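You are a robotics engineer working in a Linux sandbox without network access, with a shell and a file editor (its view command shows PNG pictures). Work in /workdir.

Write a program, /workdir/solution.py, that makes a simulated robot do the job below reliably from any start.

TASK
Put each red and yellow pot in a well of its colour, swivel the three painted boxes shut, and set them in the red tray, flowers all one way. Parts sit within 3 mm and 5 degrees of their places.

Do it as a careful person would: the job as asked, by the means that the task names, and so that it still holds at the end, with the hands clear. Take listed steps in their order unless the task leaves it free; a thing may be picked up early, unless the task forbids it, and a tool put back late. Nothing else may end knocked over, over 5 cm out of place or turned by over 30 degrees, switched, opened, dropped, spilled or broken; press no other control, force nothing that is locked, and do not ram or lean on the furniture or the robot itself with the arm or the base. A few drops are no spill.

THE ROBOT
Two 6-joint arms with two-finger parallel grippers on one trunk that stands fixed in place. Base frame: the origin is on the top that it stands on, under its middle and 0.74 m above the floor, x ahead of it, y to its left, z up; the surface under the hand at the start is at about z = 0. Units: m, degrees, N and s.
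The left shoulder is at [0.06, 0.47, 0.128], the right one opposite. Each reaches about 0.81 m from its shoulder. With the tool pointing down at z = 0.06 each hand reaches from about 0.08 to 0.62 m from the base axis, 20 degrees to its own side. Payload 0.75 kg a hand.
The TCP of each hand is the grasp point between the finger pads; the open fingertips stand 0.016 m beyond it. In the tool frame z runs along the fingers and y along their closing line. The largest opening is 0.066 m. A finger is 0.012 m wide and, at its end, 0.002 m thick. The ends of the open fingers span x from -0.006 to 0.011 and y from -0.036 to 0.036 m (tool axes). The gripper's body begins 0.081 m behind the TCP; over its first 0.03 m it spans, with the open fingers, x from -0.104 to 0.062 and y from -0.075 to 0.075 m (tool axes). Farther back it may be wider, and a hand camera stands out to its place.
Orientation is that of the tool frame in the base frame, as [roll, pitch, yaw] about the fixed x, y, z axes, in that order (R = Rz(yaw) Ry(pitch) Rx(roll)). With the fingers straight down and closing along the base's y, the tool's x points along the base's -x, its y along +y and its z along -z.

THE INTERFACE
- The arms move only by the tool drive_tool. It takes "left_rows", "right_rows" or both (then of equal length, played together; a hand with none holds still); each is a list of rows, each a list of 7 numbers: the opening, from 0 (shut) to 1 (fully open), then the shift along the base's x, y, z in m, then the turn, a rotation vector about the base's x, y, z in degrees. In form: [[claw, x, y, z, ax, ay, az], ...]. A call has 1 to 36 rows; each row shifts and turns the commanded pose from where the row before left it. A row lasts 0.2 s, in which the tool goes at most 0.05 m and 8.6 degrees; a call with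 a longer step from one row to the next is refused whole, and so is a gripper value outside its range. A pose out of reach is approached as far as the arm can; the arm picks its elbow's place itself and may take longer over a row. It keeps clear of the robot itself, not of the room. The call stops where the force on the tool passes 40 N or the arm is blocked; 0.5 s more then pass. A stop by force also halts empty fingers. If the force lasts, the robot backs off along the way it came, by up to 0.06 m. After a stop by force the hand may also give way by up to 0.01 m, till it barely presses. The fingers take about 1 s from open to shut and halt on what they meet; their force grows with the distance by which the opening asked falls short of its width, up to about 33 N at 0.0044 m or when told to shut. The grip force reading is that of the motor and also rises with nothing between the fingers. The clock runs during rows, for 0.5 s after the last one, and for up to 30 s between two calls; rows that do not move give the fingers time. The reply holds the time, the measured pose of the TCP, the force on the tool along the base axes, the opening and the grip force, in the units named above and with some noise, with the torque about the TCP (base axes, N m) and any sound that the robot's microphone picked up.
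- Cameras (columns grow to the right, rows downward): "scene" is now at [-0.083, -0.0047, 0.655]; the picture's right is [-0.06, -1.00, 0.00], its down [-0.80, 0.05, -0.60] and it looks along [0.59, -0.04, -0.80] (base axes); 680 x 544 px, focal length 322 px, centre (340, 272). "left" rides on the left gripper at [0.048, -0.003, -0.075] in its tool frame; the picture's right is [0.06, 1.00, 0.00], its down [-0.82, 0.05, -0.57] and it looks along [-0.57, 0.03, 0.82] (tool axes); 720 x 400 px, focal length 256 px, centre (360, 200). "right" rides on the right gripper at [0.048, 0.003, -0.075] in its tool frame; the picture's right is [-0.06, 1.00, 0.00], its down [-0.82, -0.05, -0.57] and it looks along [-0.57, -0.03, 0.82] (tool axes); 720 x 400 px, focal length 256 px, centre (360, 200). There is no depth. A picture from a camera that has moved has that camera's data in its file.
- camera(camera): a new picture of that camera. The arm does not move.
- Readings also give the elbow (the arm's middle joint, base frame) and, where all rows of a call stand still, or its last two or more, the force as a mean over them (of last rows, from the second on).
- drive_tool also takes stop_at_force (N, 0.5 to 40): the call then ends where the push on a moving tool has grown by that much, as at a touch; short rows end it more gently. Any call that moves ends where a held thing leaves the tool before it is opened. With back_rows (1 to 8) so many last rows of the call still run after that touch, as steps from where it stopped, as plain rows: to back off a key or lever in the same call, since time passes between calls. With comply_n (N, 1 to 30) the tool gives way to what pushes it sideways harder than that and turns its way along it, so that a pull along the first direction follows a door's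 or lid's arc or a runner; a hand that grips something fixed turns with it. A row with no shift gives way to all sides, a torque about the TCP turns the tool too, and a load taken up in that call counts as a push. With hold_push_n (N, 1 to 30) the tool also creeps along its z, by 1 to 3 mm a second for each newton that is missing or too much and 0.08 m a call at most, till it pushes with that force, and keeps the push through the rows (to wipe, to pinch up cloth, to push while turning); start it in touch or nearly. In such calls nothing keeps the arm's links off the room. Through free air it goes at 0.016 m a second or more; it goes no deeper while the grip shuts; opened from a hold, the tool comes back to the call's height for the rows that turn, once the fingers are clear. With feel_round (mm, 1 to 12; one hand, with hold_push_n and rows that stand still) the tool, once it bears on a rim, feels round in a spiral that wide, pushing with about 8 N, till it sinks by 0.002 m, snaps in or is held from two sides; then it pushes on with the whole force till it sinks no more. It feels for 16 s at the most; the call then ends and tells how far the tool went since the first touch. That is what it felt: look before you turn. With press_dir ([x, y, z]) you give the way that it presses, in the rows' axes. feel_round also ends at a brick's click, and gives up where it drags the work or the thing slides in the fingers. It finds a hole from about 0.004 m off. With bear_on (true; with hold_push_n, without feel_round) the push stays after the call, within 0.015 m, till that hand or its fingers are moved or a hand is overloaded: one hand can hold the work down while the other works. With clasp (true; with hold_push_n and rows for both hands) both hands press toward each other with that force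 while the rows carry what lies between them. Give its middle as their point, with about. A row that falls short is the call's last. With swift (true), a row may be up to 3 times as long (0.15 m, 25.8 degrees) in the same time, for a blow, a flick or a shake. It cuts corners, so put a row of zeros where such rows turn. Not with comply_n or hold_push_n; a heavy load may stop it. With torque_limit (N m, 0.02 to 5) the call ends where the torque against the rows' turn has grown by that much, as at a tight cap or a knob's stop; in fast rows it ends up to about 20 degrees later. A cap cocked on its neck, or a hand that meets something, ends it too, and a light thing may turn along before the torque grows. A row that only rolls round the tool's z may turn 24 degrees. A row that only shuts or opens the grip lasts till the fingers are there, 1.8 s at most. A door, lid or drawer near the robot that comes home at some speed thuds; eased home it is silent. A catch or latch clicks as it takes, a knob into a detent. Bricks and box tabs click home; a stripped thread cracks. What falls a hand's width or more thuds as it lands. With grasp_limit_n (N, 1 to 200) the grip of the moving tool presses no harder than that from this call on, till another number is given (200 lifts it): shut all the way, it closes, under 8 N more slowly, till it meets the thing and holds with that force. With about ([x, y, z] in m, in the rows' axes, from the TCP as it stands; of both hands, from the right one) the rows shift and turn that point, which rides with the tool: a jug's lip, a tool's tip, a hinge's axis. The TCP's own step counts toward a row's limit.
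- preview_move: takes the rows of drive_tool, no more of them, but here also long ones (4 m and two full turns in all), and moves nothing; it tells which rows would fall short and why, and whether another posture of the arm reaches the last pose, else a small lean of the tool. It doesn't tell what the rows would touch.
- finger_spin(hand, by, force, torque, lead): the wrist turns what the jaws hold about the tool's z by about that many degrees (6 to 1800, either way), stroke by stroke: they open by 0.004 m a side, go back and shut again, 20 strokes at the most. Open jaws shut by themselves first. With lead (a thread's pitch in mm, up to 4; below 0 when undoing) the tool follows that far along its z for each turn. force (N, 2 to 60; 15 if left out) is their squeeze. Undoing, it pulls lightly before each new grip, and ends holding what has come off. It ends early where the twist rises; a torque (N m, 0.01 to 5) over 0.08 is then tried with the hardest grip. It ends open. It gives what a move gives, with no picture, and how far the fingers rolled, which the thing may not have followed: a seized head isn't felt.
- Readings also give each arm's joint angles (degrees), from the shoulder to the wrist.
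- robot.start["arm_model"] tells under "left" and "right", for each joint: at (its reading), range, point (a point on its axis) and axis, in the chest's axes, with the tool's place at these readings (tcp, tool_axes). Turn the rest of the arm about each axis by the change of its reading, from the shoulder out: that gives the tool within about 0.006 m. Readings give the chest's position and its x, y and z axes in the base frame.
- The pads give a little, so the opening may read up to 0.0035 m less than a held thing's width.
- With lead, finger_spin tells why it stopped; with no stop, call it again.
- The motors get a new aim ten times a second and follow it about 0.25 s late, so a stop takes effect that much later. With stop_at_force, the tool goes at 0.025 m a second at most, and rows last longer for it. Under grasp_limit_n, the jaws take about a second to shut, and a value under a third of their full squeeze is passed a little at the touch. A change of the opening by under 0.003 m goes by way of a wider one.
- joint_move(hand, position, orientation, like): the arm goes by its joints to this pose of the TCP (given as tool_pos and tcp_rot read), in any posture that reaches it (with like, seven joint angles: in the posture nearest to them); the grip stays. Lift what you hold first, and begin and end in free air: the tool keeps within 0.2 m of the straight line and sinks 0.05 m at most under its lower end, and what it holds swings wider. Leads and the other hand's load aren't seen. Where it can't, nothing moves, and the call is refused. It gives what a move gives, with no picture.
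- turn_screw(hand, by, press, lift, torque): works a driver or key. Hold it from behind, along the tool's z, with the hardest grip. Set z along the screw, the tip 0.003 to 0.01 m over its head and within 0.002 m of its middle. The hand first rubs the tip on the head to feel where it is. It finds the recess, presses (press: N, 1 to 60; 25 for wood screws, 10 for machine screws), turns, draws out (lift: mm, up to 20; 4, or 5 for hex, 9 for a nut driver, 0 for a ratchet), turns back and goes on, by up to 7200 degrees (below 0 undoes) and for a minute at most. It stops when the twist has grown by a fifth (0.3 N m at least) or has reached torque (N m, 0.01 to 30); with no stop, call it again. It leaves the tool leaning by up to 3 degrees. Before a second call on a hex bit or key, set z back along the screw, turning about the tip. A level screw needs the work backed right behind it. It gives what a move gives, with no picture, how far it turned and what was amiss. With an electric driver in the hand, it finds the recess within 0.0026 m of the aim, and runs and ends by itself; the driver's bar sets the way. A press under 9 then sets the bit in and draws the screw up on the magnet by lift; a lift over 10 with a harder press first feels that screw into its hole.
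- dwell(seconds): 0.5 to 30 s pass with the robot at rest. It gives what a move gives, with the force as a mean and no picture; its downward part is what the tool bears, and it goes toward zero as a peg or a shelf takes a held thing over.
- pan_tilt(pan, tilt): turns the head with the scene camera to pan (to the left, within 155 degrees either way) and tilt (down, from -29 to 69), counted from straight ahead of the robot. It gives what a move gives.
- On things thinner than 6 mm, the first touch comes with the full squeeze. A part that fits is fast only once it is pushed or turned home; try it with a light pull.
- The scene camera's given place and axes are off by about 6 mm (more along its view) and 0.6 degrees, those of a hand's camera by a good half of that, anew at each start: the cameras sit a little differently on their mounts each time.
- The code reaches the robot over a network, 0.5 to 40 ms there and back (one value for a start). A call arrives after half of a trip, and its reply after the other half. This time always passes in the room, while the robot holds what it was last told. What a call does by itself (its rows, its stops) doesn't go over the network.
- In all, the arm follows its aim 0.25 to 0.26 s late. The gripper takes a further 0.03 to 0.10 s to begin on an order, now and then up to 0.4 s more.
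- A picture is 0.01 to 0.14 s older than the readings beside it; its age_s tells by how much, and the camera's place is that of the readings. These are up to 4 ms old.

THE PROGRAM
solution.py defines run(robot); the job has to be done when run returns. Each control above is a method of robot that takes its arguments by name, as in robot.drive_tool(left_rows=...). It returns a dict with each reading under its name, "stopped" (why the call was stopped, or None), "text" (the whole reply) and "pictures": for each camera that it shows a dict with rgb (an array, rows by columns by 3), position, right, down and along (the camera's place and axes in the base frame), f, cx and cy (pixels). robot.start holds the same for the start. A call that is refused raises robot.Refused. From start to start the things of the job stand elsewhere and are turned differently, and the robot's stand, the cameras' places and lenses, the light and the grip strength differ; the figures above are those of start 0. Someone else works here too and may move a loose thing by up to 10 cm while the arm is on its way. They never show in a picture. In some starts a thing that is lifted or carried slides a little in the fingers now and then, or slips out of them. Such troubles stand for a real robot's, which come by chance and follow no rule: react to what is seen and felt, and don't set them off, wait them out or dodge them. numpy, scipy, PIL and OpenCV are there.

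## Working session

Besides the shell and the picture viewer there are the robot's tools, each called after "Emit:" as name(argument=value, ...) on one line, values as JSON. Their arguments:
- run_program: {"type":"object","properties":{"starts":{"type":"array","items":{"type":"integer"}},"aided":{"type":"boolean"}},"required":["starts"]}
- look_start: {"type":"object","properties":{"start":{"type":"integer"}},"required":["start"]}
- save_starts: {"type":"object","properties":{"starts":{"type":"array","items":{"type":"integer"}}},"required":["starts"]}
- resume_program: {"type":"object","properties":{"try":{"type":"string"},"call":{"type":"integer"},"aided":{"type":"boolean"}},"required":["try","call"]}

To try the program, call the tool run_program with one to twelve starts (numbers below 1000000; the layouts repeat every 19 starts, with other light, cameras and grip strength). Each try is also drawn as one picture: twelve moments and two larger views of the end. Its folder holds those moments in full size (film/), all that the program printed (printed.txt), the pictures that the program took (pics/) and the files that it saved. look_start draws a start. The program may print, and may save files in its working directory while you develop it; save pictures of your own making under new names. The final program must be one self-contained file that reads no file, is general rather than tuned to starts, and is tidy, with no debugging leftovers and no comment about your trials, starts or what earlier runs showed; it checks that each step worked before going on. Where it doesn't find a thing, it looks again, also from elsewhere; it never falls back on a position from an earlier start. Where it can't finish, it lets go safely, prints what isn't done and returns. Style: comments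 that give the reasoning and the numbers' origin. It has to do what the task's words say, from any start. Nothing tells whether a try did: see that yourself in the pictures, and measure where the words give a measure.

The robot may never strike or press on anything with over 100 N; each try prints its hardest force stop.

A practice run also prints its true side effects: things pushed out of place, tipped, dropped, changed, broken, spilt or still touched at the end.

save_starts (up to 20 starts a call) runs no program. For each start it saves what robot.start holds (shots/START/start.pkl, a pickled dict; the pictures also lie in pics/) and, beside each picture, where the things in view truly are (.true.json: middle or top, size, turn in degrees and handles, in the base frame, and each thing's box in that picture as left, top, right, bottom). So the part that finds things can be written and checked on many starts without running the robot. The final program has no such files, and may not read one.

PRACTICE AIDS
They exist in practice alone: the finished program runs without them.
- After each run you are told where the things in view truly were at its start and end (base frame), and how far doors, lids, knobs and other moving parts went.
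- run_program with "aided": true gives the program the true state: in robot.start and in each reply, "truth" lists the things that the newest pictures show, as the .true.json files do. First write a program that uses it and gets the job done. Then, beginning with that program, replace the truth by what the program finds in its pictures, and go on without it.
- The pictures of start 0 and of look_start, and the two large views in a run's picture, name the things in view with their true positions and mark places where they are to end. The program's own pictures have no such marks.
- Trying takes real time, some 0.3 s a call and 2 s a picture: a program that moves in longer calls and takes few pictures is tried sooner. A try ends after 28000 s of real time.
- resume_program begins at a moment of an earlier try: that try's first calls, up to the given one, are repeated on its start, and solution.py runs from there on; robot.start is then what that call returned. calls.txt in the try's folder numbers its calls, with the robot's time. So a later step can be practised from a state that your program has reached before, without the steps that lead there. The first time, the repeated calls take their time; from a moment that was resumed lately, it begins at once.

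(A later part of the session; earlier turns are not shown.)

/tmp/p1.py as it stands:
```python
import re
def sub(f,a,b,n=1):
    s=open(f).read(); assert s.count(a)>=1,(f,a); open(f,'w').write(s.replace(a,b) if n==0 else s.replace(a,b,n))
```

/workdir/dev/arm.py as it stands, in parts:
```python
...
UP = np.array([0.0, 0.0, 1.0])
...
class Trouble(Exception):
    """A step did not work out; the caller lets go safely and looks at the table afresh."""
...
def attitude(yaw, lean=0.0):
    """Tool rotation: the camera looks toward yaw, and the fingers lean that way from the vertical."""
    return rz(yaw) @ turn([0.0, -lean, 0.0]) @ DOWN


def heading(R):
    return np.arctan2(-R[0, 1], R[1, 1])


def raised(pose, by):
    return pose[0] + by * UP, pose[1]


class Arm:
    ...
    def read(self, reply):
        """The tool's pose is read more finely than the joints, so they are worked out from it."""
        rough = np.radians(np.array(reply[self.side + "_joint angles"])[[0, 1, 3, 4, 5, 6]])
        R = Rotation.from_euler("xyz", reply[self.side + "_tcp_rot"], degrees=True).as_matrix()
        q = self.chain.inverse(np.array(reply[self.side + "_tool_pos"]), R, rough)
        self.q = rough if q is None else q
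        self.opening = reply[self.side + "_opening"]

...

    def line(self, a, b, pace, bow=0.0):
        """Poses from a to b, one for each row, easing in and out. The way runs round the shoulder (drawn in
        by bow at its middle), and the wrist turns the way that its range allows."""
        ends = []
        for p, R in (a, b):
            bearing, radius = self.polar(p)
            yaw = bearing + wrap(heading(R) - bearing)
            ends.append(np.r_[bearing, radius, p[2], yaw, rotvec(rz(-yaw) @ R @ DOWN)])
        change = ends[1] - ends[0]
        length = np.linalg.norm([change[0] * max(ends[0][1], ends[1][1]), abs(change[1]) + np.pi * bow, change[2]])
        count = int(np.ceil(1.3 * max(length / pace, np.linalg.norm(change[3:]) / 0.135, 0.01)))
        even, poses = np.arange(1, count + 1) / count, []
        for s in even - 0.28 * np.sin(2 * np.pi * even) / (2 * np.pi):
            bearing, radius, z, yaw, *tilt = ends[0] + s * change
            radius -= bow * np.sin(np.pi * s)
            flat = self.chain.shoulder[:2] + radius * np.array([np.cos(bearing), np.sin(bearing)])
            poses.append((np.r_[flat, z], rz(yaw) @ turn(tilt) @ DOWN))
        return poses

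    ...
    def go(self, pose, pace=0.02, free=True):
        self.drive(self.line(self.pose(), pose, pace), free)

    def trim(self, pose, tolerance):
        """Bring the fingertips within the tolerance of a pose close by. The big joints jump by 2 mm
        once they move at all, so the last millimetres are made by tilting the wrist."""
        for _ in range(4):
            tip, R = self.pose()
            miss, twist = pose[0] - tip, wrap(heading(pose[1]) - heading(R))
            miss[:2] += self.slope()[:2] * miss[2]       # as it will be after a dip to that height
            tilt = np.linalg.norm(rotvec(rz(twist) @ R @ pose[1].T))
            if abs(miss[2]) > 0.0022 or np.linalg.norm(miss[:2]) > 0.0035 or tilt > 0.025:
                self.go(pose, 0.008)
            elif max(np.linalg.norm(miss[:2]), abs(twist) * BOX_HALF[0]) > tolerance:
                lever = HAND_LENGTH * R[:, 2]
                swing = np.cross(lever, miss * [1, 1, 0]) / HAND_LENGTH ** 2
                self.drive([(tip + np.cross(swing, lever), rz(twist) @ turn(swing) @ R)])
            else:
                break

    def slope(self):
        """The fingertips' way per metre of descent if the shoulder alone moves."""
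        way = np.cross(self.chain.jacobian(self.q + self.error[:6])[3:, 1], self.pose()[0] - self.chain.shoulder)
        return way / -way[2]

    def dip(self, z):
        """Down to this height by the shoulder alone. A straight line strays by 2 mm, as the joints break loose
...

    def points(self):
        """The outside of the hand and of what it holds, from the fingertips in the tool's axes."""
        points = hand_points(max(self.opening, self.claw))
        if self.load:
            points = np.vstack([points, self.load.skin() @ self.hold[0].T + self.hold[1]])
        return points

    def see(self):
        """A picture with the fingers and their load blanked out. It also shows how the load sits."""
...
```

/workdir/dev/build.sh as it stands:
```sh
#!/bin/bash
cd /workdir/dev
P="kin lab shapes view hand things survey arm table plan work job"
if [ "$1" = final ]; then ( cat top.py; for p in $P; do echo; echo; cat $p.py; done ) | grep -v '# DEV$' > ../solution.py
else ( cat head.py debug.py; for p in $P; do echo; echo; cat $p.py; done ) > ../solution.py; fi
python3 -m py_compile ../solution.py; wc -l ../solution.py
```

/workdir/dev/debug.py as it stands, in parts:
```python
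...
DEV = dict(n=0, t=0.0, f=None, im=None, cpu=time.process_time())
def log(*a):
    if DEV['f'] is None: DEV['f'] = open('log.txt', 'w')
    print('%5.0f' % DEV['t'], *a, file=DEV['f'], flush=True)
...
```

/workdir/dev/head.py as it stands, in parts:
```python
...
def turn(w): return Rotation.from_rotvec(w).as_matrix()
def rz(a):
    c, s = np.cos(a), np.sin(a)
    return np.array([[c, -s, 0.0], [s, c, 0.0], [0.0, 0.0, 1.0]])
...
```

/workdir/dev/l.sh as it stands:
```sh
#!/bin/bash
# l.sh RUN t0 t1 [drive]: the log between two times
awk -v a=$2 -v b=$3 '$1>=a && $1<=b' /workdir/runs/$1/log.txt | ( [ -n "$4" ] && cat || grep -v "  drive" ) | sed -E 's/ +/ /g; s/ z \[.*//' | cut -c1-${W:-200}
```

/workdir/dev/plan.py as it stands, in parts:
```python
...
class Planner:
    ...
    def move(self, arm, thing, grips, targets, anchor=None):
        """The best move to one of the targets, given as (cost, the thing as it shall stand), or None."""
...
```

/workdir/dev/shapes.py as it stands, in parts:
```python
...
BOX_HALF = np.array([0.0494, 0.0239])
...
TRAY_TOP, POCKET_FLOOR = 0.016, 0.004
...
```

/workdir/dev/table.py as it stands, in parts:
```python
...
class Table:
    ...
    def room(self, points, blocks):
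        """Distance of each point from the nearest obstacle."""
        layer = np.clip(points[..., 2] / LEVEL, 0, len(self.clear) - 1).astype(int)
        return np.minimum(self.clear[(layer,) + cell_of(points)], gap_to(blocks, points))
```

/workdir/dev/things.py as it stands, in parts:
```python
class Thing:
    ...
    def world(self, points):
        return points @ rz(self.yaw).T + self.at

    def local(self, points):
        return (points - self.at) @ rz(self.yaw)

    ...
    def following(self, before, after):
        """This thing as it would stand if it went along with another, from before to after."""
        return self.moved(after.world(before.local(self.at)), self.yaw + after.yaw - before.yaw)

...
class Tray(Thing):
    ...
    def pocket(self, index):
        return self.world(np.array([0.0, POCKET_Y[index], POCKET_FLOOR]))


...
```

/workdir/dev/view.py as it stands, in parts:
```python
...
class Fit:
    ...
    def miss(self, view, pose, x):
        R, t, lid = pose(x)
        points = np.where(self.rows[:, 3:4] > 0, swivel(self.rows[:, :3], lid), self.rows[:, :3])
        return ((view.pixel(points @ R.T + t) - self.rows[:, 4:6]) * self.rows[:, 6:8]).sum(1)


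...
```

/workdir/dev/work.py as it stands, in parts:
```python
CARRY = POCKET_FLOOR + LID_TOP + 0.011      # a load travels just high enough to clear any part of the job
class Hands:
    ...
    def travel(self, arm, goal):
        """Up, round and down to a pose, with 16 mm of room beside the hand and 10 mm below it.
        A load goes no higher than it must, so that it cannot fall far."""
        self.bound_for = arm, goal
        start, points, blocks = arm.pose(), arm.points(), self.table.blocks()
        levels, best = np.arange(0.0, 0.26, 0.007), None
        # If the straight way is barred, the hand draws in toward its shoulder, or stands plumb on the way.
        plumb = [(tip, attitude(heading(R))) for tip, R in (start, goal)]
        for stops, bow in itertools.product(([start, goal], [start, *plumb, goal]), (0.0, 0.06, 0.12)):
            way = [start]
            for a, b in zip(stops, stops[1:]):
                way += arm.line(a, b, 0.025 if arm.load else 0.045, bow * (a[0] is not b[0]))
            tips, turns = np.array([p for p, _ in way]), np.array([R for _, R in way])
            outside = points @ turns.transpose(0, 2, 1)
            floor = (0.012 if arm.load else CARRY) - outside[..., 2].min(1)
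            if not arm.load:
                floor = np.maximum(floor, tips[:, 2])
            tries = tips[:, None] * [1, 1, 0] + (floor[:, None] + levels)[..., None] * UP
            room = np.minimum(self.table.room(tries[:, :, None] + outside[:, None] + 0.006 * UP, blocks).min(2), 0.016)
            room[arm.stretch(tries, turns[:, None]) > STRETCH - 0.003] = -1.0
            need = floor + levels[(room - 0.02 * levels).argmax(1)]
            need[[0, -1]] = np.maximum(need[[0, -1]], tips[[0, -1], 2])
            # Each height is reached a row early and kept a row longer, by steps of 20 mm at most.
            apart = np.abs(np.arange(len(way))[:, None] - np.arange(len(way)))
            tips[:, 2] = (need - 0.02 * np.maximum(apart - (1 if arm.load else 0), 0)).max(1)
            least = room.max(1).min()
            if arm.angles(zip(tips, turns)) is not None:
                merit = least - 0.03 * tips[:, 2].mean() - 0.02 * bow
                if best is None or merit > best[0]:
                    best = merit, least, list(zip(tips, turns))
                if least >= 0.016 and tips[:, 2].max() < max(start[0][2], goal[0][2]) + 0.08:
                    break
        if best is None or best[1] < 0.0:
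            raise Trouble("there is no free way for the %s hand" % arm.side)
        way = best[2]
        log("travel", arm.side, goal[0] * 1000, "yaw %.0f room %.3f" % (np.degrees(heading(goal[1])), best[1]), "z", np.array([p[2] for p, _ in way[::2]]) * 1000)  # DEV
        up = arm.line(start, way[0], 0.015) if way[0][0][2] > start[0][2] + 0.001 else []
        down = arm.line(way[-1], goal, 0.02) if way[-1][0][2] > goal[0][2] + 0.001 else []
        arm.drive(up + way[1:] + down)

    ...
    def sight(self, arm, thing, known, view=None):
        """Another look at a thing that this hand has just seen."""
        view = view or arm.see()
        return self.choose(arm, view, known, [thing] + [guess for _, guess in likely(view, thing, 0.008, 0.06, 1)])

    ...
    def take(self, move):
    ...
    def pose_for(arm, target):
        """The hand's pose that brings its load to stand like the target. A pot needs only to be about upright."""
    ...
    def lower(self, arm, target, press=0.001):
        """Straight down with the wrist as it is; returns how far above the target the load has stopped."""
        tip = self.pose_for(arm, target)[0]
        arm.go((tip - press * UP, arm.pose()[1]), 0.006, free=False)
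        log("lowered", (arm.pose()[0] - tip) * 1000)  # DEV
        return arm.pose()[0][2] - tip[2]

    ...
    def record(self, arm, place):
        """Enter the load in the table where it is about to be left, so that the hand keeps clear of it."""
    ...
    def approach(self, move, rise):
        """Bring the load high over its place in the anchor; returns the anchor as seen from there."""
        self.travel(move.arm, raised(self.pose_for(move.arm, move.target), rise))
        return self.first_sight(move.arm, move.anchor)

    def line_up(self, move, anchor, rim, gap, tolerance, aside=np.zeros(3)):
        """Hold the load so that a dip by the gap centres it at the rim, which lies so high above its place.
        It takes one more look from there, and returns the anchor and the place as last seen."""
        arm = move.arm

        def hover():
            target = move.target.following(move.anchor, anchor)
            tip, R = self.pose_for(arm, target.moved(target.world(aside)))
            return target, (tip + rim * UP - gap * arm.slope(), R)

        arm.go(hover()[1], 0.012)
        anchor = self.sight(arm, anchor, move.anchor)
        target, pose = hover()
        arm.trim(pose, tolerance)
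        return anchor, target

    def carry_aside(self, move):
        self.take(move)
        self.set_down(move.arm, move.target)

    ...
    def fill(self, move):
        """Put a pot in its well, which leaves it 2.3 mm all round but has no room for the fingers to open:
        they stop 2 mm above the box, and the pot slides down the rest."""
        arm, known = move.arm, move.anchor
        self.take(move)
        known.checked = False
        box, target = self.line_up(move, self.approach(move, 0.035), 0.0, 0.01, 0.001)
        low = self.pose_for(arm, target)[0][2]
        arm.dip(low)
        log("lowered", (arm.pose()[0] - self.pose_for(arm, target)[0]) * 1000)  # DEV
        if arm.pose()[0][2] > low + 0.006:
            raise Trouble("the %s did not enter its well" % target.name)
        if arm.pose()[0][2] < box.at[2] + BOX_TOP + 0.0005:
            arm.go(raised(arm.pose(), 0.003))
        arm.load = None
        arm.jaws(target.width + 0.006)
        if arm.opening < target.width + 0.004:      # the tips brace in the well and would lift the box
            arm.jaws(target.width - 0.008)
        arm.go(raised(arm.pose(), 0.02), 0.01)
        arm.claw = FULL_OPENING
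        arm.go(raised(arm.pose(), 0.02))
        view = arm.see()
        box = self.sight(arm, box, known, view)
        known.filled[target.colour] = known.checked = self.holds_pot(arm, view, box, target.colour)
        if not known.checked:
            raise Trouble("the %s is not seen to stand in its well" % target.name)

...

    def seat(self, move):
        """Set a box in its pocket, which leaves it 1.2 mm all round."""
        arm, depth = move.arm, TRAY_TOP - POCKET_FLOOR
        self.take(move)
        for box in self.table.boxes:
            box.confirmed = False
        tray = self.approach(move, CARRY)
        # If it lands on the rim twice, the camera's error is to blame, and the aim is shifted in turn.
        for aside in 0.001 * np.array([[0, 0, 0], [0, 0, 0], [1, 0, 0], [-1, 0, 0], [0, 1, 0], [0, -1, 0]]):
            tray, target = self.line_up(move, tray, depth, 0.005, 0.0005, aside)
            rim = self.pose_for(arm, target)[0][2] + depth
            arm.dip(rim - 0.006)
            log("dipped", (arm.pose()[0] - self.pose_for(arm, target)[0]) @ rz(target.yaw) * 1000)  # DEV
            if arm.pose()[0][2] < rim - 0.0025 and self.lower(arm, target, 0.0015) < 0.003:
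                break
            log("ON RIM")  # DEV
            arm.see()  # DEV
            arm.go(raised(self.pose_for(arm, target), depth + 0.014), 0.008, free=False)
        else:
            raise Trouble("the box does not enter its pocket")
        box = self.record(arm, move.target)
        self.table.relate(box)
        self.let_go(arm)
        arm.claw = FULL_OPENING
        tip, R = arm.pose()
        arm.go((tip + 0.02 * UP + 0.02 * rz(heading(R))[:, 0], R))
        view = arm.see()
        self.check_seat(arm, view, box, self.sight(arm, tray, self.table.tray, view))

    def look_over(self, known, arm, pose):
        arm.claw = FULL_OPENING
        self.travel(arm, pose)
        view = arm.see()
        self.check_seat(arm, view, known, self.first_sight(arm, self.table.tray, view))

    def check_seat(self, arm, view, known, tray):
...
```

```bash
cd /workdir/runs; ../dev/l.sh 014_start25 125 175 | head -40; echo; ../dev/l.sh 014_start26 190 230 | head -30; echo;  ../dev/l.sh 014_start31 15 40; echo; ../dev/l.sh 014_start20 100 125
```

```text
 126 fit #27 box share 0.97 n 141 [ 294.2 209.7 -120.3 131. 0.1 -0.2 -0. 0.3 0.2 0.2]
 126 fit #27 red pot share 0.96 n 46 [284.2 190.1 0. 0. 0.7 0.3 -0.3 1. 0.8 0. ]
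 126 in well [ 1.3 -0.1 -0.8] 0.41975903049914814
 126 travel left [260.1 469.9 250. ] yaw -0 room 0.016
 132 SURVEY #28 cpu 19 b(143,-14,-126,l130RY|0.98 0.83) b(294,209,-121,l131R|0.98 0.76) b(129,303,92,l129|0.97 0.76) r(88,-193|1.00 0.99) y(532,-233|0.99 0.89) y(429,-48|0.94 0.92) t(324,12,1|0.98 0.7
 132 STEP fill left red pot (88,-193)->(128,326) merit 1.33 grip x0 z8 yaw 270 lean 34 open 48
 132 travel left [ 87.7 -195. 65.6] yaw -90 room 0.016
 141 fit #29 red pot share 0.86 n 64 [ 87.7 -194.5 -0.2 0. 1.1 -0. -0.1 0.4 0.5 0. ]
 141 offset [-0.1 -1.5 -1.1] -0.0
 144 fit #30 red pot share 0.92 n 72 [ 87.1 -195.3 -0.2 0. 0.7 0.1 -0.1 0.2 0.3 0. ]
 147 fit #31 red pot share 0.79 n 62 [ 87.7 -194.8 -0.2 0. -0.6 0.1 -0.3 0.1 0.4 0. ]
 148 gripped red pot 0.0315 [ 0.8 -0.7 -0.4] [ 5.6 -0.1 3.1]
 148 TROUBLE there is no free way for the left hand 
 148 travel left [ 87.7 -197.7 30.7] yaw -90 room 0.016
 152 fit #32 hold red pot share 0.98 n 59 [-1.1 -0.2 1.1 1.1 -0.5 -0. 0. ]
 152 travel left [388.1 190.6 31.1] yaw -89 room 0.016
 161 fit #33 hold red pot share 0.82 n 50 [ 0.7 -0. -1.2 0.9 -0.2 -0. 0. ]
 164 lowered [ 0.7 -0.8 -0.2]
 166 travel left [260.1 469.9 250. ] yaw -0 room 0.016
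 171 SURVEY #34 cpu 26 b(143,-14,-126,l130RY|0.98 0.83) b(294,209,-121,l131R|0.98 0.79) b(129,303,92,l130|0.97 0.76) r(386,192|0.97 0.92) y(532,-233|0.99 0.91) y(428,-48|0.93 0.88) t(324,12,1|0.98 0.7
 171 STEP look_into [129.1 302.7] left 
 171 travel left [129.1 302.7 85. ] yaw -28 room 0.016
 175 fit #35 box share 0.96 n 296 [127.2 302.4 92.5 130.3 -0.2 0.1 -0.2 0.3 0.2 0.1]
 175 offset [-1.8 0. 0. ] 0.0
 175 fit #35 red pot share 0.33 n 16 [122.9 322.8 0. 0. -31.4 -3.8 -3.8 2.1 2.5 0. ]
 175 fit #35 yellow pot share 0.25 n 12 [127.6 282.7 0. 0. -12.9 0.1 -2.4 3. 3.1 0. ]
 175 travel left [260.1 469.9 250. ] yaw -0 room 0.016

 195 fit #36 yellow pot share 0.93 n 65 [ 72.4 -59.8 -0. 0. -1.6 0.2 0.1 0.4 0.4 0. ]
 195 offset [1.2 2.8 1.6] -0.0
 197 fit #37 yellow pot share 0.94 n 66 [ 71.5 -61.2 -0. 0. -0.6 0.1 0.1 0.1 0.2 0. ]
 203 fit #38 yellow pot share 0.94 n 66 [ 71.6 -61.4 -0. 0. 0.3 0.2 0.1 0.1 0.2 0. ]
 208 gripped yellow pot 0.032 [-0.4 -0.4 0.7] [-0.4 -0. 5.7]
 208 TROUBLE there is no free way for the left hand 
 208 travel left [ 71.5 -61.1 30.7] yaw -75 room 0.005
 213 fit #39 hold yellow pot share 0.92 n 49 [-0.2 0.1 0.8 -0.7 -0.8 -0. 0. ]
 215 lowered [-0.7 -0.5 1.8]
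 218 travel left [260. 470.1 250. ] yaw -0 room 0.008
 226 SURVEY #40 cpu 43 b(208,340,-120,l133|0.95 0.74) b(402,-174,-56,l125RY|0.95 0.64) b(444,324,105,l131RY|0.93 0.67) r(297,-132|1.00 0.93) y(71,-63|1.00 0.87) t(288,101,-13|1.00 0.90)
 226 STEP look_into [207.8 339.9] left 
 226 travel left [207.8 339.9 85. ] yaw -30 room 0.016

 26 fit #2 box share 0.04 n 9 [365.1 298.7 145.6 129.3 3.3 -2.5 -1. 3.6 5.1 3. ]
 26 TROUBLE the box is not where it was 
 26 travel left [259.8 470. 250. ] yaw -0 room 0.016
 31 SURVEY #3 cpu 26 b(150,190,13,l127|0.96 0.65) b(440,320,83,l129|0.92 0.62) b(627,-232,140,l127|0.72 0.52) r(189,-128|1.00 0.88) r(157,99|1.00 0.89) r(170,-343|1.00 0.92) y(459,-136|0.97 0.93) y(45
 31 STEP calibrate right
 31 travel right [314.4 -5.2 75. ] yaw 15 room 0.016

 100 fit #20 box share 0.98 n 172 [ 88.5 168. -70.8 129.8 0.1 -0.2 -0.1 0.3 0.3 0.1]
 100 fit #20 red pot share 1.00 n 48 [ 96. 145.1 0. 0. 1. -0.3 0. 2.8 2.6 0. ]
 100 in well [-0. -1. -1.] 0.3264579732667719
 100 travel left [260.3 470.1 250. ] yaw -0 room 0.016
 104 SURVEY #21 cpu 21 b(87,169,-71,l130R|1.00 0.71) b(213,321,-119,l132|0.95 0.69) b(385,-242,154,l132Y|0.92 0.64) r(280,-168|0.97 0.88) r(378,-10|0.93 0.79) y(205,116|1.00 0.99) y(181,-122|0.99 1.00
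 104 STEP fill right red pot (280,-168)->(365,-232) merit 1.95 grip x0 z8 yaw 60 lean 0 open 48
 104 travel right [ 279.9 -168.2 65. ] yaw 60 room 0.016
 111 fit #22 red pot share 1.00 n 70 [ 282.5 -171.1 -0.1 0. 0.8 0.1 0. 0.4 0.4 0. ]
 111 offset [ 2.6 -2.9 -0.8] -0.0
 113 fit #23 red pot share 0.00 n 0 [ 281.1 -169.6 -0.1 0. 0. 0. 0. 8. 8. 0. ]
 113 TROUBLE the red pot is not where it was 
 113 travel right [ 260.3 -469.9 250. ] yaw -0 room 0.016
 118 SURVEY #24 cpu 25 b(87,169,-71,l130R|1.00 0.68) b(213,321,-119,l133|0.96 0.70) b(386,-242,155,l131Y|0.94 0.63) r(210,-194|1.00 0.89) r(379,-10|0.91 0.81) y(205,116|1.00 0.96) y(181,-122|0.98 1.00
 118 STEP fill right red pot (210,-194)->(365,-233) merit 1.95 grip x0 z8 yaw 60 lean 0 open 48
 118 travel right [ 210. -193.8 65. ] yaw 60 room 0.016
 124 fit #25 red pot share 0.99 n 69 [ 211.7 -193.9 -0. 0. 1. 0.1 0. 0.4 0.4 0. ]
 124 offset [ 1.8 -0.2 -1. ] -0.0
```

```bash
cd /workdir/dev; cat view.py lab.py; tail -8 plan.py; head -16 survey.py
```

```text
class View:
    """A picture, its colour classes, and the camera's place and axes (rows: right, down, along)."""

    def __init__(self, picture, place=None, axes=None):
        self.rgb = picture["rgb"].astype(np.float32)
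        self.label = classify(self.rgb)
        self.f, self.centre = picture["f"], np.array([picture["cx"] - 0.5, picture["cy"] - 0.5])
        self.place = np.array(picture["position"], float) if place is None else place
        if axes is None:
            axes = Rotation.from_matrix([picture["right"], picture["down"], picture["along"]]).as_matrix()
        self.axes = axes

    def fringe(self):
        """How far from a thing's edge the colours are pure again: about two pixels, and the search's own coarseness."""
        return 0.0035 + 2.4 * self.place[2] / self.f

    def redness(self, points):
        at = self.project(points).astype(np.float32)[None]
        colour = cv2.remap(self.rgb, at[..., 0], at[..., 1], cv2.INTER_LINEAR)[0] + 6.0
        seen = self.labels(at[0]) != HIDDEN
        return np.log(colour[seen, 0] / colour[seen, 1]).mean() if seen.mean() > 0.5 else np.nan

    def pixel(self, seen):
        """Pixels of points given in the camera's frame."""
        return self.centre + self.f * seen[..., :2] / np.maximum(seen[..., 2:], 0.005)

    def project(self, points):
        return self.pixel((points - self.place) @ self.axes.T)

    def lift(self, pixels, z):
        """Where the rays through these pixels meet the level z."""
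        rays = np.c_[(np.atleast_2d(pixels) - self.centre) / self.f, np.ones(len(np.atleast_2d(pixels)))] @ self.axes
        return self.place + rays * ((z - self.place[2]) / np.minimum(rays[:, 2], -1e-3))[:, None]

    def labels(self, pixels):
        rows, cols = self.label.shape
        u, v = np.rint(pixels[..., 0]).astype(int), np.rint(pixels[..., 1]).astype(int)
        inside = (u >= 0) & (u < cols) & (v >= 0) & (v < rows)
        return np.where(inside, self.label[np.clip(v, 0, rows - 1), np.clip(u, 0, cols - 1)], HIDDEN)

    def hide(self, polygon, margin=0):
        mask = np.zeros(self.label.shape, np.uint8)
        corners = np.rint(np.clip(polygon, -5000, 5000)).astype(np.int32)
        cv2.fillPoly(mask, [corners], 1)
        if margin:
            cv2.polylines(mask, [corners], True, 1, 2 * margin + 1)
        self.label[mask > 0] = HIDDEN


def hull(pixels):
    """Indices of the outline of a convex body, counter-clockwise as the picture shows it."""
    return cv2.convexHull(pixels.astype(np.float32), clockwise=True, returnPoints=False).ravel()


def within(polygon, pixels, margin=0.0):
    """Which pixels lie in a convex outline (as hull orders it), widened by the margin."""
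    side = np.roll(polygon, -1, 0) - polygon
    outward = np.c_[-side[:, 1], side[:, 0]] / (np.linalg.norm(side, axis=1)[:, None] + 1e-9)
    return (pixels @ outward.T - (polygon * outward).sum(1) < margin).all(1)


def among(labels, classes):
    table = np.zeros(8, bool)
    table[list(classes)] = True
    return table[labels]


# Kinds of edges: (classes just inside, classes just outside, colour weights of which the inside has more).
PALE = (WOOD, WHITE)
VISIBLE = (OTHER, TABLE, WOOD, RED, YELLOW, DARK, WHITE)
EDGES = {
    "wood": (PALE, (TABLE, RED, DARK, OTHER), None),
    "tray": ((RED,), (TABLE, DARK, OTHER), None),
    "pocket": ((RED, DARK), (RED,), (-1.0, 0.0, 0.0)),
    "stripe": (VISIBLE, (RED,), (0.0, 1.0, 0.0)),
    ("ring", RED): (PALE + (RED,), PALE + (YELLOW,), (1.0, -1.0, 0.0)),
    ("ring", YELLOW): (PALE + (YELLOW,), PALE + (RED,), (0.0, 1.0, -1.0)),
    ("well", RED): (VISIBLE, PALE + (RED,), (-1.0, 1.0, 0.0)),
    ("well", YELLOW): (VISIBLE, PALE + (YELLOW,), (0.0, -1.0, 1.0)),
    ("pot", RED): ((RED,), (TABLE, DARK, OTHER) + PALE, None),
    ("pot", YELLOW): ((YELLOW,), (TABLE, DARK, OTHER, RED) + PALE, None),
    ("lip", RED): ((RED,) + PALE, VISIBLE, (1.0, 0.0, 0.0)),
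    ("lip", YELLOW): ((YELLOW,) + PALE, VISIBLE, (1.0, 1.0, 0.0)),
    ("mouth", RED): ((RED, DARK, OTHER), (RED,) + PALE, (-1.0, 0.0, 0.0)),
    ("mouth", YELLOW): ((YELLOW, DARK, OTHER, RED), (YELLOW,) + PALE, (-1.0, -1.0, 0.0)),
}


def find_edges(view, pixels, normals, kind, reach):
    """Offsets (px, along the normals) of the nearest fitting edges; NaN where there is none."""
    inner, outer, weights = EDGES[kind]
    s = np.arange(-reach - 2.5, reach + 2.51, 0.5)
    at = pixels[:, None] + normals[:, None] * s[:, None]
    colour = cv2.remap(view.rgb, at[..., 0].astype(np.float32), at[..., 1].astype(np.float32), cv2.INTER_LINEAR)
    label = view.labels(at)
    step = colour[:, 3:-7] - colour[:, 7:-3]            # across two pixels
    strength = np.linalg.norm(step, axis=2) if weights is None else step @ np.array(weights)
    gap = 5 if weights is None else 2                   # mixed colours reach 2.5 px; painted lines are thinner than that
    count = len(s) - 10
    valid = among(label[:, 5 - gap:5 - gap + count], inner) & among(label[:, 5 + gap:5 + gap + count], outer)
    peak = np.zeros_like(valid)
    peak[:, 1:-1] = (strength[:, 1:-1] >= strength[:, :-2]) & (strength[:, 1:-1] > strength[:, 2:])
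    merit = np.where(valid & peak & (strength > 10), np.sqrt(np.abs(strength)) * np.exp(-(s[5:-5] / reach) ** 2), 0.0)
    k = np.clip(merit.argmax(1), 1, count - 2)
    i = np.arange(len(k))
    a, b, c = strength[i, k - 1], strength[i, k], strength[i, k + 1]
    offset = s[5:-5][k] + 0.25 * (a - c) / np.minimum(a - 2 * b + c, -1e-6)
    return np.where(merit[i, k] > 0, offset, np.nan)


def outline(view, solid, seen, spacing):
    order = hull(view.pixel(seen))
    return along(solid[order], spacing), view.pixel(seen[order])


def box_edges(view, R, t, lid, sunk=0.0):
    """Groups of (kind, points, directions, on the lid) that the camera can see of a box, sunk so deep in a pocket."""
    def pixels(points, on_lid=False):
        return view.pixel((swivel(points, lid) if on_lid else points) @ R.T + t)

    block = prism(BOX_HALF, sunk, BOX_TOP)
    (points, ways), body = outline(view, block, block @ R.T + t, 0.003)
    (lid_points, lid_ways), cover = outline(view, LID, swivel(LID, lid) @ R.T + t, 0.003)
    keep = ~within(cover, pixels(points), 0.0 if lid < 0.1 else 2.0)
    groups = [("wood", points[keep], ways[keep], False)]
    keep = ~within(body, pixels(lid_points, True), 0.0 if lid < 0.1 else 2.0)
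    groups.append(("wood", lid_points[keep], lid_ways[keep], True))
    for colour, x in WELL_X.items():
        for name, radius in (("ring", RING_R), ("well", WELL_R)):
            points, ways = along(ring(radius, BOX_TOP, 36, x), 0.0035)
            keep = ~within(cover, pixels(points), 3.0)
            groups.append(((name, colour), points[keep], ways[keep], False))
    return groups


def tray_edges(view, R, t):
    spacing = 0.004 if np.linalg.norm(t) > 0.35 else 0.002      # a hand's camera sees only short pieces, but large
    groups = [("tray", *outline(view, TRAY, TRAY @ R.T + t, spacing)[0], False)]
    groups += [("pocket", *along(rectangle(POCKET_HALF, TRAY_TOP, (0.0, y)), 1.5 * spacing), False) for y in POCKET_Y]
    groups += [("stripe", *along(rectangle(STRIPE_HALF, TRAY_TOP, (x, 0.0)), 2 * spacing), False) for x in (-STRIPE_X, STRIPE_X)]
    return groups


def pot_edges(view, R, t, pot):
    """In a well only the rim shows; elsewhere the outline does, and the mouth if it faces the camera."""
    lips = [((name, pot.colour), *along(pot.posed(ring(radius, POT_H, 24)), radius / 3.8), False)
            for name, radius in (("mouth", MOUTH_R), ("lip", RIM_R))]
    if pot.in_well:
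        return lips
    foot, mouth = pot.posed(np.array([[0.0, 0.0, 0.0], [0.0, 0.0, POT_H]])) @ R.T + t
    body = pot.posed(POT)
    belly = ("pot", pot.colour), *outline(view, body, body @ R.T + t, 0.0025)[0], False
    return [belly, lips[0]] if unit(foot - mouth) @ unit(mouth) > 0.3 else [belly]


class Fit:
    """Slides a shape's edges onto the picture's. pose(x) gives the shape's (R, t, lid) in the camera's frame;
    x is sought round the guess, with the spread as its covariance. share is the part of the edges that fit."""

    def __init__(self, view, edges, pose, guess, spread, reaches):
        self.x, self.found, self.share, self.merit = np.array(guess, float), 0, 0.0, -np.inf
        self.covariance, self.sigma = spread, np.sqrt(np.diag(spread))
        prior = np.linalg.inv(spread)
        for reach in reaches:
            if not self.match(view, edges, pose, reach):
                return
            for _ in range(2):
                miss = self.miss(view, pose, self.x)
                J = np.array([self.miss(view, pose, self.x + 1e-5 * e) - miss for e in np.eye(len(guess))]).T / 1e-5
                # Cauchy weights shed wrong edges. Neighbouring edge points err together, by about
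                # 0.4 px, so every 5 count as one.
                weight = 1 / (1 + (miss / (0.3 * reach)) ** 2) / (5 * 0.4 ** 2)
                self.covariance = np.linalg.inv(J.T @ (J * weight[:, None]) + prior)
                self.x -= self.covariance @ (J.T @ (weight * miss) + prior @ (self.x - guess))
        self.found = int((np.abs(self.miss(view, pose, self.x)) < 1.0).sum())
        self.share, self.merit = self.found / self.sought, self.found - 0.5 * (self.sought - self.found)
        self.sigma, self.pose = np.sqrt(np.diag(self.covariance)), pose(self.x)

    def match(self, view, edges, pose, reach):
        R, t, lid = pose(self.x)
        rows, self.sought = [], 0
        for kind, points, ways, on_lid in edges(view, R, t, lid):
            if not len(points):
                continue
            a, b = (view.pixel((swivel(p, lid) if on_lid else p) @ R.T + t) for p in (points, points + 1e-4 * ways))
            way = (b - a) / (np.linalg.norm(b - a, axis=1)[:, None] + 1e-12)
            normals = np.c_[-way[:, 1], way[:, 0]]
            open_ = (view.labels(a + 3 * normals) != HIDDEN) & (view.labels(a - 3 * normals) != HIDDEN)
            offset = find_edges(view, a, normals, kind, reach)
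            good = open_ & np.isfinite(offset)
            self.sought += int(open_.sum())
            rows.append(np.c_[points, np.full(len(a), on_lid), a + normals * offset[:, None], normals][good])
        self.rows = np.vstack(rows) if rows else np.zeros((0, 8))
        return len(self.rows) >= 8

    def miss(self, view, pose, x):
        R, t, lid = pose(x)
        points = np.where(self.rows[:, 3:4] > 0, swivel(self.rows[:, :3], lid), self.rows[:, :3])
        return ((view.pixel(points @ R.T + t) - self.rows[:, 4:6]) * self.rows[:, 6:8]).sum(1)


def reward(**values):
    names = dict(other=OTHER, table=TABLE, wood=WOOD, red=RED, yellow=YELLOW, dark=DARK, white=WHITE)
    table = np.zeros(8, np.float32)
    for name, value in values.items():
        table[names[name]] = value
    return table


def surround(half, top, gap, spacing):
    """Pairs of points beside a block, at its foot and its top: from any side one of a pair is in view."""
    points = along(rectangle(half + gap, 0.0), spacing)[0]
    return np.stack([points, points + [0, 0, top]], 1)


def box_probes(lid, gap):
    """Groups of (points, reward of each colour class there, weight) by which a box is recognised."""
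    def clear(points, lid_too):
        flat = points.reshape(len(points), -1)[:, :3]
        local = swivel(flat, -lid) if lid_too else flat
        return (np.abs(local[:, :2]) > BOX_HALF + 0.6 * gap).any(1)

    wood = reward(wood=1, white=0.6, yellow=0.3, table=-1, red=-0.5)
    beside = reward(wood=-1, white=-0.3, table=1, red=0.6, yellow=0.3, other=0.3, dark=0.2)
    rim = along(rectangle(BOX_HALF - 0.003, BOX_TOP), 0.012)[0]
    cover = np.vstack([along(rectangle(BOX_HALF - 0.003, LID_TOP), 0.012)[0], ring(0.012, LID_TOP, 6, -0.02)])
    around, around_lid = surround(BOX_HALF, BOX_TOP, gap, 0.014), surround(BOX_HALF, LID_TOP, gap, 0.014)
    around_lid[:, 0, 2] = BOX_TOP if lid > 0.5 else 0.0
    around_lid = swivel(around_lid, lid)
    outside = np.vstack([around[clear(around, True)], around_lid[clear(around_lid, False)]])
    groups = [(np.vstack([rim, swivel(cover, lid)])[:, None], wood, 1.0), (outside, beside, 1.0),
              (swivel(ring(0.0065, 0.0, 8) + FLOWER, lid)[:, None], reward(red=1, wood=0.2, white=0.1, table=-1), 0.25)]
    for colour, x in WELL_X.items():
        well = np.vstack([ring(0.012, BOX_TOP, 8, x), ring(0.004, BOX_TOP, 3, x)])
        if lid > 1.9 or (lid > 0.9 and colour == RED):
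            paint = dict(red=1, yellow=-1) if colour == RED else dict(red=-1, yellow=1)
            groups.append((well[:, None], reward(wood=0.5, other=0.3, white=0.3, table=-1, **paint), 0.25))
    return groups


def tray_probes(gap, taken=()):
    lids = [along(rectangle(BOX_HALF - 0.002, POCKET_FLOOR + LID_TOP, (0.0, POCKET_Y[index])), 0.008)[0] for index in taken]
    return [(along(rectangle(TRAY_HALF - 0.003, TRAY_TOP), 0.012)[0][:, None], reward(red=1, wood=0.2, dark=0.2, table=-1), 1.0),
            (surround(TRAY_HALF, TRAY_TOP, gap, 0.012), reward(red=-1, table=1, wood=0.5, other=0.5, dark=0.2), 1.0)] + [
            (lid[:, None], reward(wood=1, white=0.8, red=-1, table=-1), 0.5) for lid in lids]


def pot_probes(colour):
    name, other = ("red", "yellow") if colour == RED else ("yellow", "red")
    inside = np.vstack([ring(0.013, POT_H / 2, 14), ring(0.006, POT_H / 2, 6)])
    outside = np.stack([ring(0.0205, 0.002, 20), ring(0.0205, POT_H - 0.002, 20)], 1)
    return [(inside[:, None], reward(table=-1, white=-0.3, **{name: 1, other: -1}), 1.0),
            (outside, reward(table=1, wood=0.4, other=0.5, dark=0.3, **{name: -1, other: 0.5}), 1.0)]


def rate(view, probes, spots, yaw):
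    """How well the picture shows the probed shape at each of the spots (n, 3): 1 at best, 0 if unseen."""
    total = np.zeros(len(spots))
    middles = (spots - view.place) @ view.axes.T
    for points, table, weight in probes:
        offsets = points @ (view.axes @ rz(yaw)).T
        total += weight * table[view.labels(view.pixel(middles[:, None, None] + offsets))].max(2).mean(1)
    return total / sum(weight for _, _, weight in probes)


def search(view, probes, spots, yaws):
    """For every spot the best rating and the yaw that gives it."""
    ratings = np.array([rate(view, probes, spots, yaw) for yaw in yaws])
    return ratings.max(0), np.asarray(yaws)[ratings.argmax(0)]


def grid(centre, radius, spacing, z=0.0):
    steps = np.arange(-int(radius / spacing), int(radius / spacing) + 1) * spacing
    offsets = np.stack(np.meshgrid(steps, steps), -1).reshape(-1, 2)
    offsets = offsets[np.linalg.norm(offsets, axis=1) <= radius + 1e-9]
    return np.c_[offsets + centre[:2], np.full(len(offsets), z)]
OTHER, TABLE, WOOD, RED, YELLOW, DARK, WHITE, HIDDEN = range(8)
COLOUR_NAME = {RED: "red", YELLOW: "yellow"}


def classify(rgb):
    """Colour class of every pixel. The green table is the white balance and the exposure meter."""
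    soft = cv2.GaussianBlur(rgb, (0, 0), 0.6) + 6.0
    u, v = np.log(soft[..., 0] / soft[..., 1]), np.log(soft[..., 2] / soft[..., 1])
    green = (u < -0.02) & (u > -0.35) & (v < -0.08) & (v > -0.42) & (soft[..., 1] > 50)
    if green.mean() > 0.02:
        u0, v0, level = np.median(u[green]), np.median(v[green]), np.median(soft[..., 1][green])
    else:
        u0, v0, level = -0.14, -0.22, 110.0
    u, v, light = u - u0, v - v0, soft.max(2) / level
    label = np.full(u.shape, OTHER, np.uint8)
    label[(u > 0.11) & (v < 0.06) & (light > 0.45)] = WOOD
    label[(u > 0.05) & (v >= 0.06) & (light > 1.1)] = WHITE
    label[(u > 0.05) & (v >= 0.02) & (light < 0.7)] = DARK
    label[light < 0.22] = DARK
    label[(np.abs(u + 0.01) <= 0.11) & (np.abs(v) < 0.11) & (light >= 0.22)] = TABLE
    label[(u > 0.2) & (v < -0.42)] = YELLOW
    label[(u > 0.72) & (v > -0.55 + 0.0 * u)] = RED
    label[u > 1.0] = RED
    return label
        for merit, arm, yaw, lean, poses in sorted(options, key=lambda option: -option[0])[:4]:
            if merit > -np.inf and all(arm.solve(pose) is not None for pose in poses):
                return merit, arm, yaw, lean
        return None


def best_of(moves):
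    return max(filter(None, moves), key=lambda move: move.merit, default=None)
# The table is mapped in cells of 4 mm, as far as the arms reach and the leaflets stand.
CELL = 0.004
MAP_X, MAP_Y = np.arange(-0.06, 0.92, CELL), np.arange(-0.72, 0.72, CELL)
CELLS = np.stack(np.meshgrid(MAP_X, MAP_Y, [0.0], indexing="ij"), -1)[:, :, 0]
LEVEL = 0.02                    # height of one layer of the obstacle map
LEAFLET_LEAN = 0.5              # the leaflets recede by 0.6 m per metre of height; a little less is assumed


def cell_of(points):
    return (np.clip(np.rint((points[..., 0] - MAP_X[0]) / CELL), 0, len(MAP_X) - 1).astype(int),
            np.clip(np.rint((points[..., 1] - MAP_Y[0]) / CELL), 0, len(MAP_Y) - 1).astype(int))


def distance_to(mask):
    return cv2.distanceTransform((~mask).astype(np.uint8), cv2.DIST_L2, 5) * CELL
```

```bash
cd /workdir; cp -r dev dev_bak14; cd dev; cat > /tmp/e1.py <<'EOF'
exec(open('/tmp/p1.py').read())
import re
# --- arm: no dip / slope, two-way bow
s=open('arm.py').read()
a=s.index("    def slope(self):"); b=s.index("    def points(self):")
s=s[:a]+s[b:]
s=s.replace("            miss[:2] += self.slope()[:2] * miss[2]       # as it will be after a dip to that height\n","")
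s=s.replace('''    def line(self, a, b, pace, bow=0.0):
        """Poses from a to b, one for each row, easing in and out. The way runs round the shoulder (drawn in
        by bow at its middle), and the wrist turns the way that its range allows."""''','''    def line(self, a, b, pace, bow=(0.0, 0.0)):
        """Poses from a to b, one for each row, easing in and out. The way runs round the shoulder (its middle
        shifted in bearing and radius by bow), and the wrist turns the way that its range allows."""''')
s=s.replace('''        length = np.linalg.norm([change[0] * max(ends[0][1], ends[1][1]), abs(change[1]) + np.pi * bow, change[2]])
''','''        span = np.abs(change[:3]) + np.pi * np.abs(np.r_[bow, 0.0])
        length = np.linalg.norm(span * [max(ends[0][1], ends[1][1]), 1.0, 1.0])
''')
s=s.replace('''            radius -= bow * np.sin(np.pi * s)
''','''            bearing, radius = (bearing, radius) + np.sin(np.pi * s) * np.array(bow)
''')
open('arm.py','w').write(s)

sub('work.py','''        # If the straight way is barred, the hand draws in toward its shoulder, or stands plumb on the way.
        plumb = [(tip, attitude(heading(R))) for tip, R in (start, goal)]
        for stops, bow in itertools.product(([start, goal], [start, *plumb, goal]), (0.0, 0.06, 0.12)):
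            way = [start]
            for a, b in zip(stops, stops[1:]):
                way += arm.line(a, b, 0.025 if arm.load else 0.045, bow * (a[0] is not b[0]))
''','''        # If the straight way is barred, the hand draws in toward its shoulder, swings out round the head's pole,
        # or stands plumb on the way.
        plumb = [(tip, attitude(heading(R))) for tip, R in (start, goal)]
        bows = np.array([(0.0, 0.0), (0.0, -0.06), (0.0, -0.12), (0.2 * arm.sign, 0.0), (0.45 * arm.sign, 0.0)])
        for stops, bow in itertools.product(([start, goal], [start, *plumb, goal]), bows):
            way = [start]
            for a, b in zip(stops, stops[1:]):
                way += arm.line(a, b, 0.025 if arm.load else 0.045, bow * (a[0] is not b[0]))
''')
sub('work.py','''                merit = least - 0.03 * tips[:, 2].mean() - 0.02 * bow
''','''                merit = least - 0.03 * tips[:, 2].mean() - np.abs(bow) @ [0.005, 0.02]
''')
sub('work.py','''        if best is None or best[1] < 0.0:
''','''        if best is None or best[1] < min(0.0, room[0].max()):       # out of a tight place, no tighter will do
''')
s=open('work.py').read()
a=s.index("    def line_up(self"); b=s.index("    def carry_aside(")
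s=s[:a]+'''    def line_up(self, move, anchor, hover):
        """Bring the load to hover(its place) and correct that by one more look. Returns the anchor and the place."""
        move.arm.go(hover(move.target.following(move.anchor, anchor)), 0.012)
        anchor = self.sight(move.arm, anchor, move.anchor)
        target = move.target.following(move.anchor, anchor)
        move.arm.trim(hover(target), 0.001)
        return anchor, target

'''+s[b:]
s=s.replace('''        box, target = self.line_up(move, self.approach(move, 0.035), 0.0, 0.01, 0.001)
        low = self.pose_for(arm, target)[0][2]
        arm.dip(low)
        log("lowered", (arm.pose()[0] - self.pose_for(arm, target)[0]) * 1000)  # DEV
        if arm.pose()[0][2] > low + 0.006:
''','''        box, target = self.line_up(move, self.approach(move, 0.035), lambda place: raised(self.pose_for(arm, place), 0.01))
        if self.lower(arm, target) > 0.006:
''')
a=s.index("    def seat(self"); b=s.index("        box = self.record(arm, move.target)")
s=s[:a]+'''    def seat(self, move):
        """Set a box in its pocket. That leaves it 1.3 mm all round, about as much as the joints stray. So one corner
        is dipped in well clear of the walls and drawn against them; only then is the box laid flat."""
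        arm, depth = move.arm, TRAY_TOP - POCKET_FLOOR
        self.take(move)
        for box in self.table.boxes:
            box.confirmed = False
        sides = np.sign(move.target.local(arm.chain.shoulder)) * [1, 1, 0]
        corner = sides * np.r_[BOX_HALF, 0.0]

        def pose(place, height, inset, tilt):
            """The hand's pose with the corner so high above its place and so far in from it. At full tilt
            the neighbouring corners are 3.5 mm higher."""
            turned = rz(place.yaw) @ turn(tilt * 0.0035 * np.array([-1 / corner[1], 1 / corner[0], 0.0]) / 2)
            R = turned @ arm.hold[0].T
            return place.world(corner - inset * sides) + height * UP - turned @ corner - R @ arm.hold[1], R

        tray = self.approach(move, CARRY)
        for _ in range(4):
            tray, target = self.line_up(move, tray, lambda place: pose(place, depth + 0.006, 0.0025, 1.0))
            stops = [arm.pose()] + [pose(target, *stop) for stop in (
                (depth - 0.0065, 0.0025, 1.0), (depth - 0.0065, -0.0035, 1.0), (depth - 0.0075, -0.002, 0.0))]
            for b in stops[1:]:
                arm.go(b, 0.004, free=False)
                log("  corner", (target.local(arm.pose()[0] + arm.pose()[1] @ (arm.hold[1] + arm.hold[0] @ corner)) - corner) * (sides + UP) * 1000)  # DEV
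            arm.go(pose(target, -0.0015, 0.0, 0.0), 0.004, free=False)
            log("lowered", (arm.pose()[0] - self.pose_for(arm, target)[0]) @ rz(target.yaw) * 1000)  # DEV
            if arm.pose()[0][2] < self.pose_for(arm, target)[0][2] + 0.003:
                break
            log("ON RIM")  # DEV
            arm.see()  # DEV
            arm.go(raised(self.pose_for(arm, target), depth + 0.014), 0.008, free=False)
        else:
            raise Trouble("the box does not enter its pocket")
'''+s[b:]
open('work.py','w').write(s)
EOF
python3 /tmp/e1.py; ./build.sh; cd ../runs; ../dev/l.sh 014_start25 560 640 | grep -v travel | head -30;  grep -n "#105\|#104" 014_start25/log.txt | cut -c1-170; grep -n "#93 " 014_start32/log.txt | cut -c1-170;  grep -n "#100 " 014_start29/log.txt | cut -c1-170
```

```text
2111 ../solution.py
 560 dip [-0. 0.7 0.1 -0.1 -0. 0. ] 1.1
 560 dipped [-0. -1.2 9.3]
 561 lowered [0.1 1.4 1.5]
 566 fit #112 tray share 0.85 n 22 [323.7 15. 1.4 0. 0. -0. -0. 0.8 0.9 0.4]
 566 fit #112 box share 0.85 n 69 [ 326.7 14.4 -178.7 0.3 0.5 -0. 0. 1.1 2.2 2.8]
 566 fit #112 box share 0.87 n 71 [ 326.4 14.7 -179.5 1. 0.6 -0.5 0.1 1. 1.4 0.2]
 566 seat check [3. 3.3 3.7 3.4] flat 0.85 free 0.87 [-3. 0.6 -0.4] [-0.1 0.3]
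 571 SURVEY #113 cpu 71 b(325,-54,-179,l0RYST|1.00 0.97) b(323,82,-179,l0RYST|1.00 0.96) b(324,14,-179,l0RYST|1.00 0.96) t(324,14,1|0.91 0.38)
 571 STEP look_over [325.4 -53.5] right 
 576 fit #114 tray share 0.95 n 233 [324.9 14.6 0.1 0. -1. -0.2 0. 0.5 0.2 0. ]
 576 offset [0.9 0.5 1.1] -1.0
 576 fit #114 box share 0.64 n 42 [ 325.2 -53.3 -179.7 -0. 0.2 0. -0. 0.5 0.4 0.2]
 576 fit #114 box share 0.52 n 35 [ 323.7 -50.1 -179.6 0.8 0.4 3.2 1.2 2.2 1.5 0.4]
 576 seat check [4. 5.9 3.2 1.3] flat 0.64 free 0.52 [-0.4 -0. -0.2] [ 0.2 -0. ]
 581 SURVEY #115 cpu 72 b(326,-54,-179,l0RYST|1.00 0.97) b(323,82,-179,l0RYST|1.00 0.96) b(324,14,-179,l0RYST|1.00 0.96) t(324,14,1|0.91 0.39)
 581 STEP look_over [323.2 82.4] left 
 586 fit #116 tray share 0.64 n 148 [325.3 14.6 1.4 0. -0.1 0. 0. 0.6 0.2 0.1]
 586 offset [1. 0.2 0.1] 0.0
 586 fit #116 box share 0.65 n 46 [ 323.8 83.4 -178.4 0.5 -1. -0. 0. 0.5 0.4 0.2]
 586 fit #116 box share 0.65 n 46 [ 326.9 80.7 -178.8 0.1 -2.3 -2.5 -2.7 2.6 2.8 0.4]
 586 seat check [7.3 2.7 4.9 9.5] flat 0.65 free 0.65 [-0.7 -0.9 1. ] [0.2 0.5]
 591 SURVEY #117 cpu 74 b(325,-54,-179,l0RYST|1.00 0.97) b(323,82,-179,l0RYST|1.00 0.96) b(324,14,-179,l0RYST|1.00 0.96) t(324,14,1|0.91 0.40)
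473:  527 SURVEY #104 cpu 67 b(324,14,-179,l0RYST|1.00 0.96) b(326,-54,-179,l0RYST|1.00 0.97) b(323,81,-179,l0RYST|1.00 0.96) t(324,14,1|0.91 0.39)
477:  532   fit #105 tray share 0.75 n 83 [324.4  14.4   1.3   0.   -0.3  -0.1   0.1   0.6   1.9   0.2]
479:  532   fit #105 box share 0.42 n 30 [ 325.1   11.8 -179.9   -0.7   -0.2   -0.     0.     0.5    0.5    0.4]
436:  466   fit #93 tray share 0.81 n 73 [353.1  -0.6 -44.9   0.    0.7   0.1   0.1   5.7   5.7   0.2]
438:  466   fit #93 box share 0.51 n 37 [357.4   3.2 -42.5   0.3  -0.6   0.1   0.2   0.7   0.7   0.4]
439:  466   fit #93 box share 0.46 n 33 [359.3   7.5 -42.9  -0.7  -2.5   4.1  -2.    1.2   1.8   0.6]
486:  516   fit #100 tray share 0.71 n 105 [193.3  38.4  55.    0.    4.4  -0.1  -0.2   0.6   0.5   0.1]
488:  516   fit #100 box-L share 0.63 n 59 [ 244.1    9.5 -125.    -0.   -11.8   -0.3   -0.     0.4    0.5    0.2]
489:  516   fit #100 box share 0.70 n 69 [ 247.4    2.9 -124.6    0.9  -10.2   -6.4   -3.6    2.4    1.2    0.3]
```

```bash
cd /workdir/dev; cat > m.py <<'EOF'
# mosaic of debug pictures: m.py RUNDIR n n [RUNDIR n ...]
import sys,cv2,numpy as np
ims=[]
for n in sys.argv[1:]:
    if '_' in n: d=n; continue
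    im=cv2.imread(f'/workdir/runs/{d}/d/{int(n):03d}.jpg')
    if im.shape[0]!=400:
        im=im[130:530]; im=np.hstack([im,np.zeros((400,40,3),np.uint8)])
    ims.append(im)
if len(ims)%2 and len(ims)>1: ims.append(np.zeros_like(ims[0]))
cv2.imwrite('/workdir/v/a.png',ims[0] if len(ims)==1 else np.vstack([np.hstack(ims[i:i+2]) for i in range(0,len(ims),2)]))
EOF
python3 m.py 014_start25 105 114 112 014_start32 93 014_start29 100 014_start25 116
```

```text
(no output)
```

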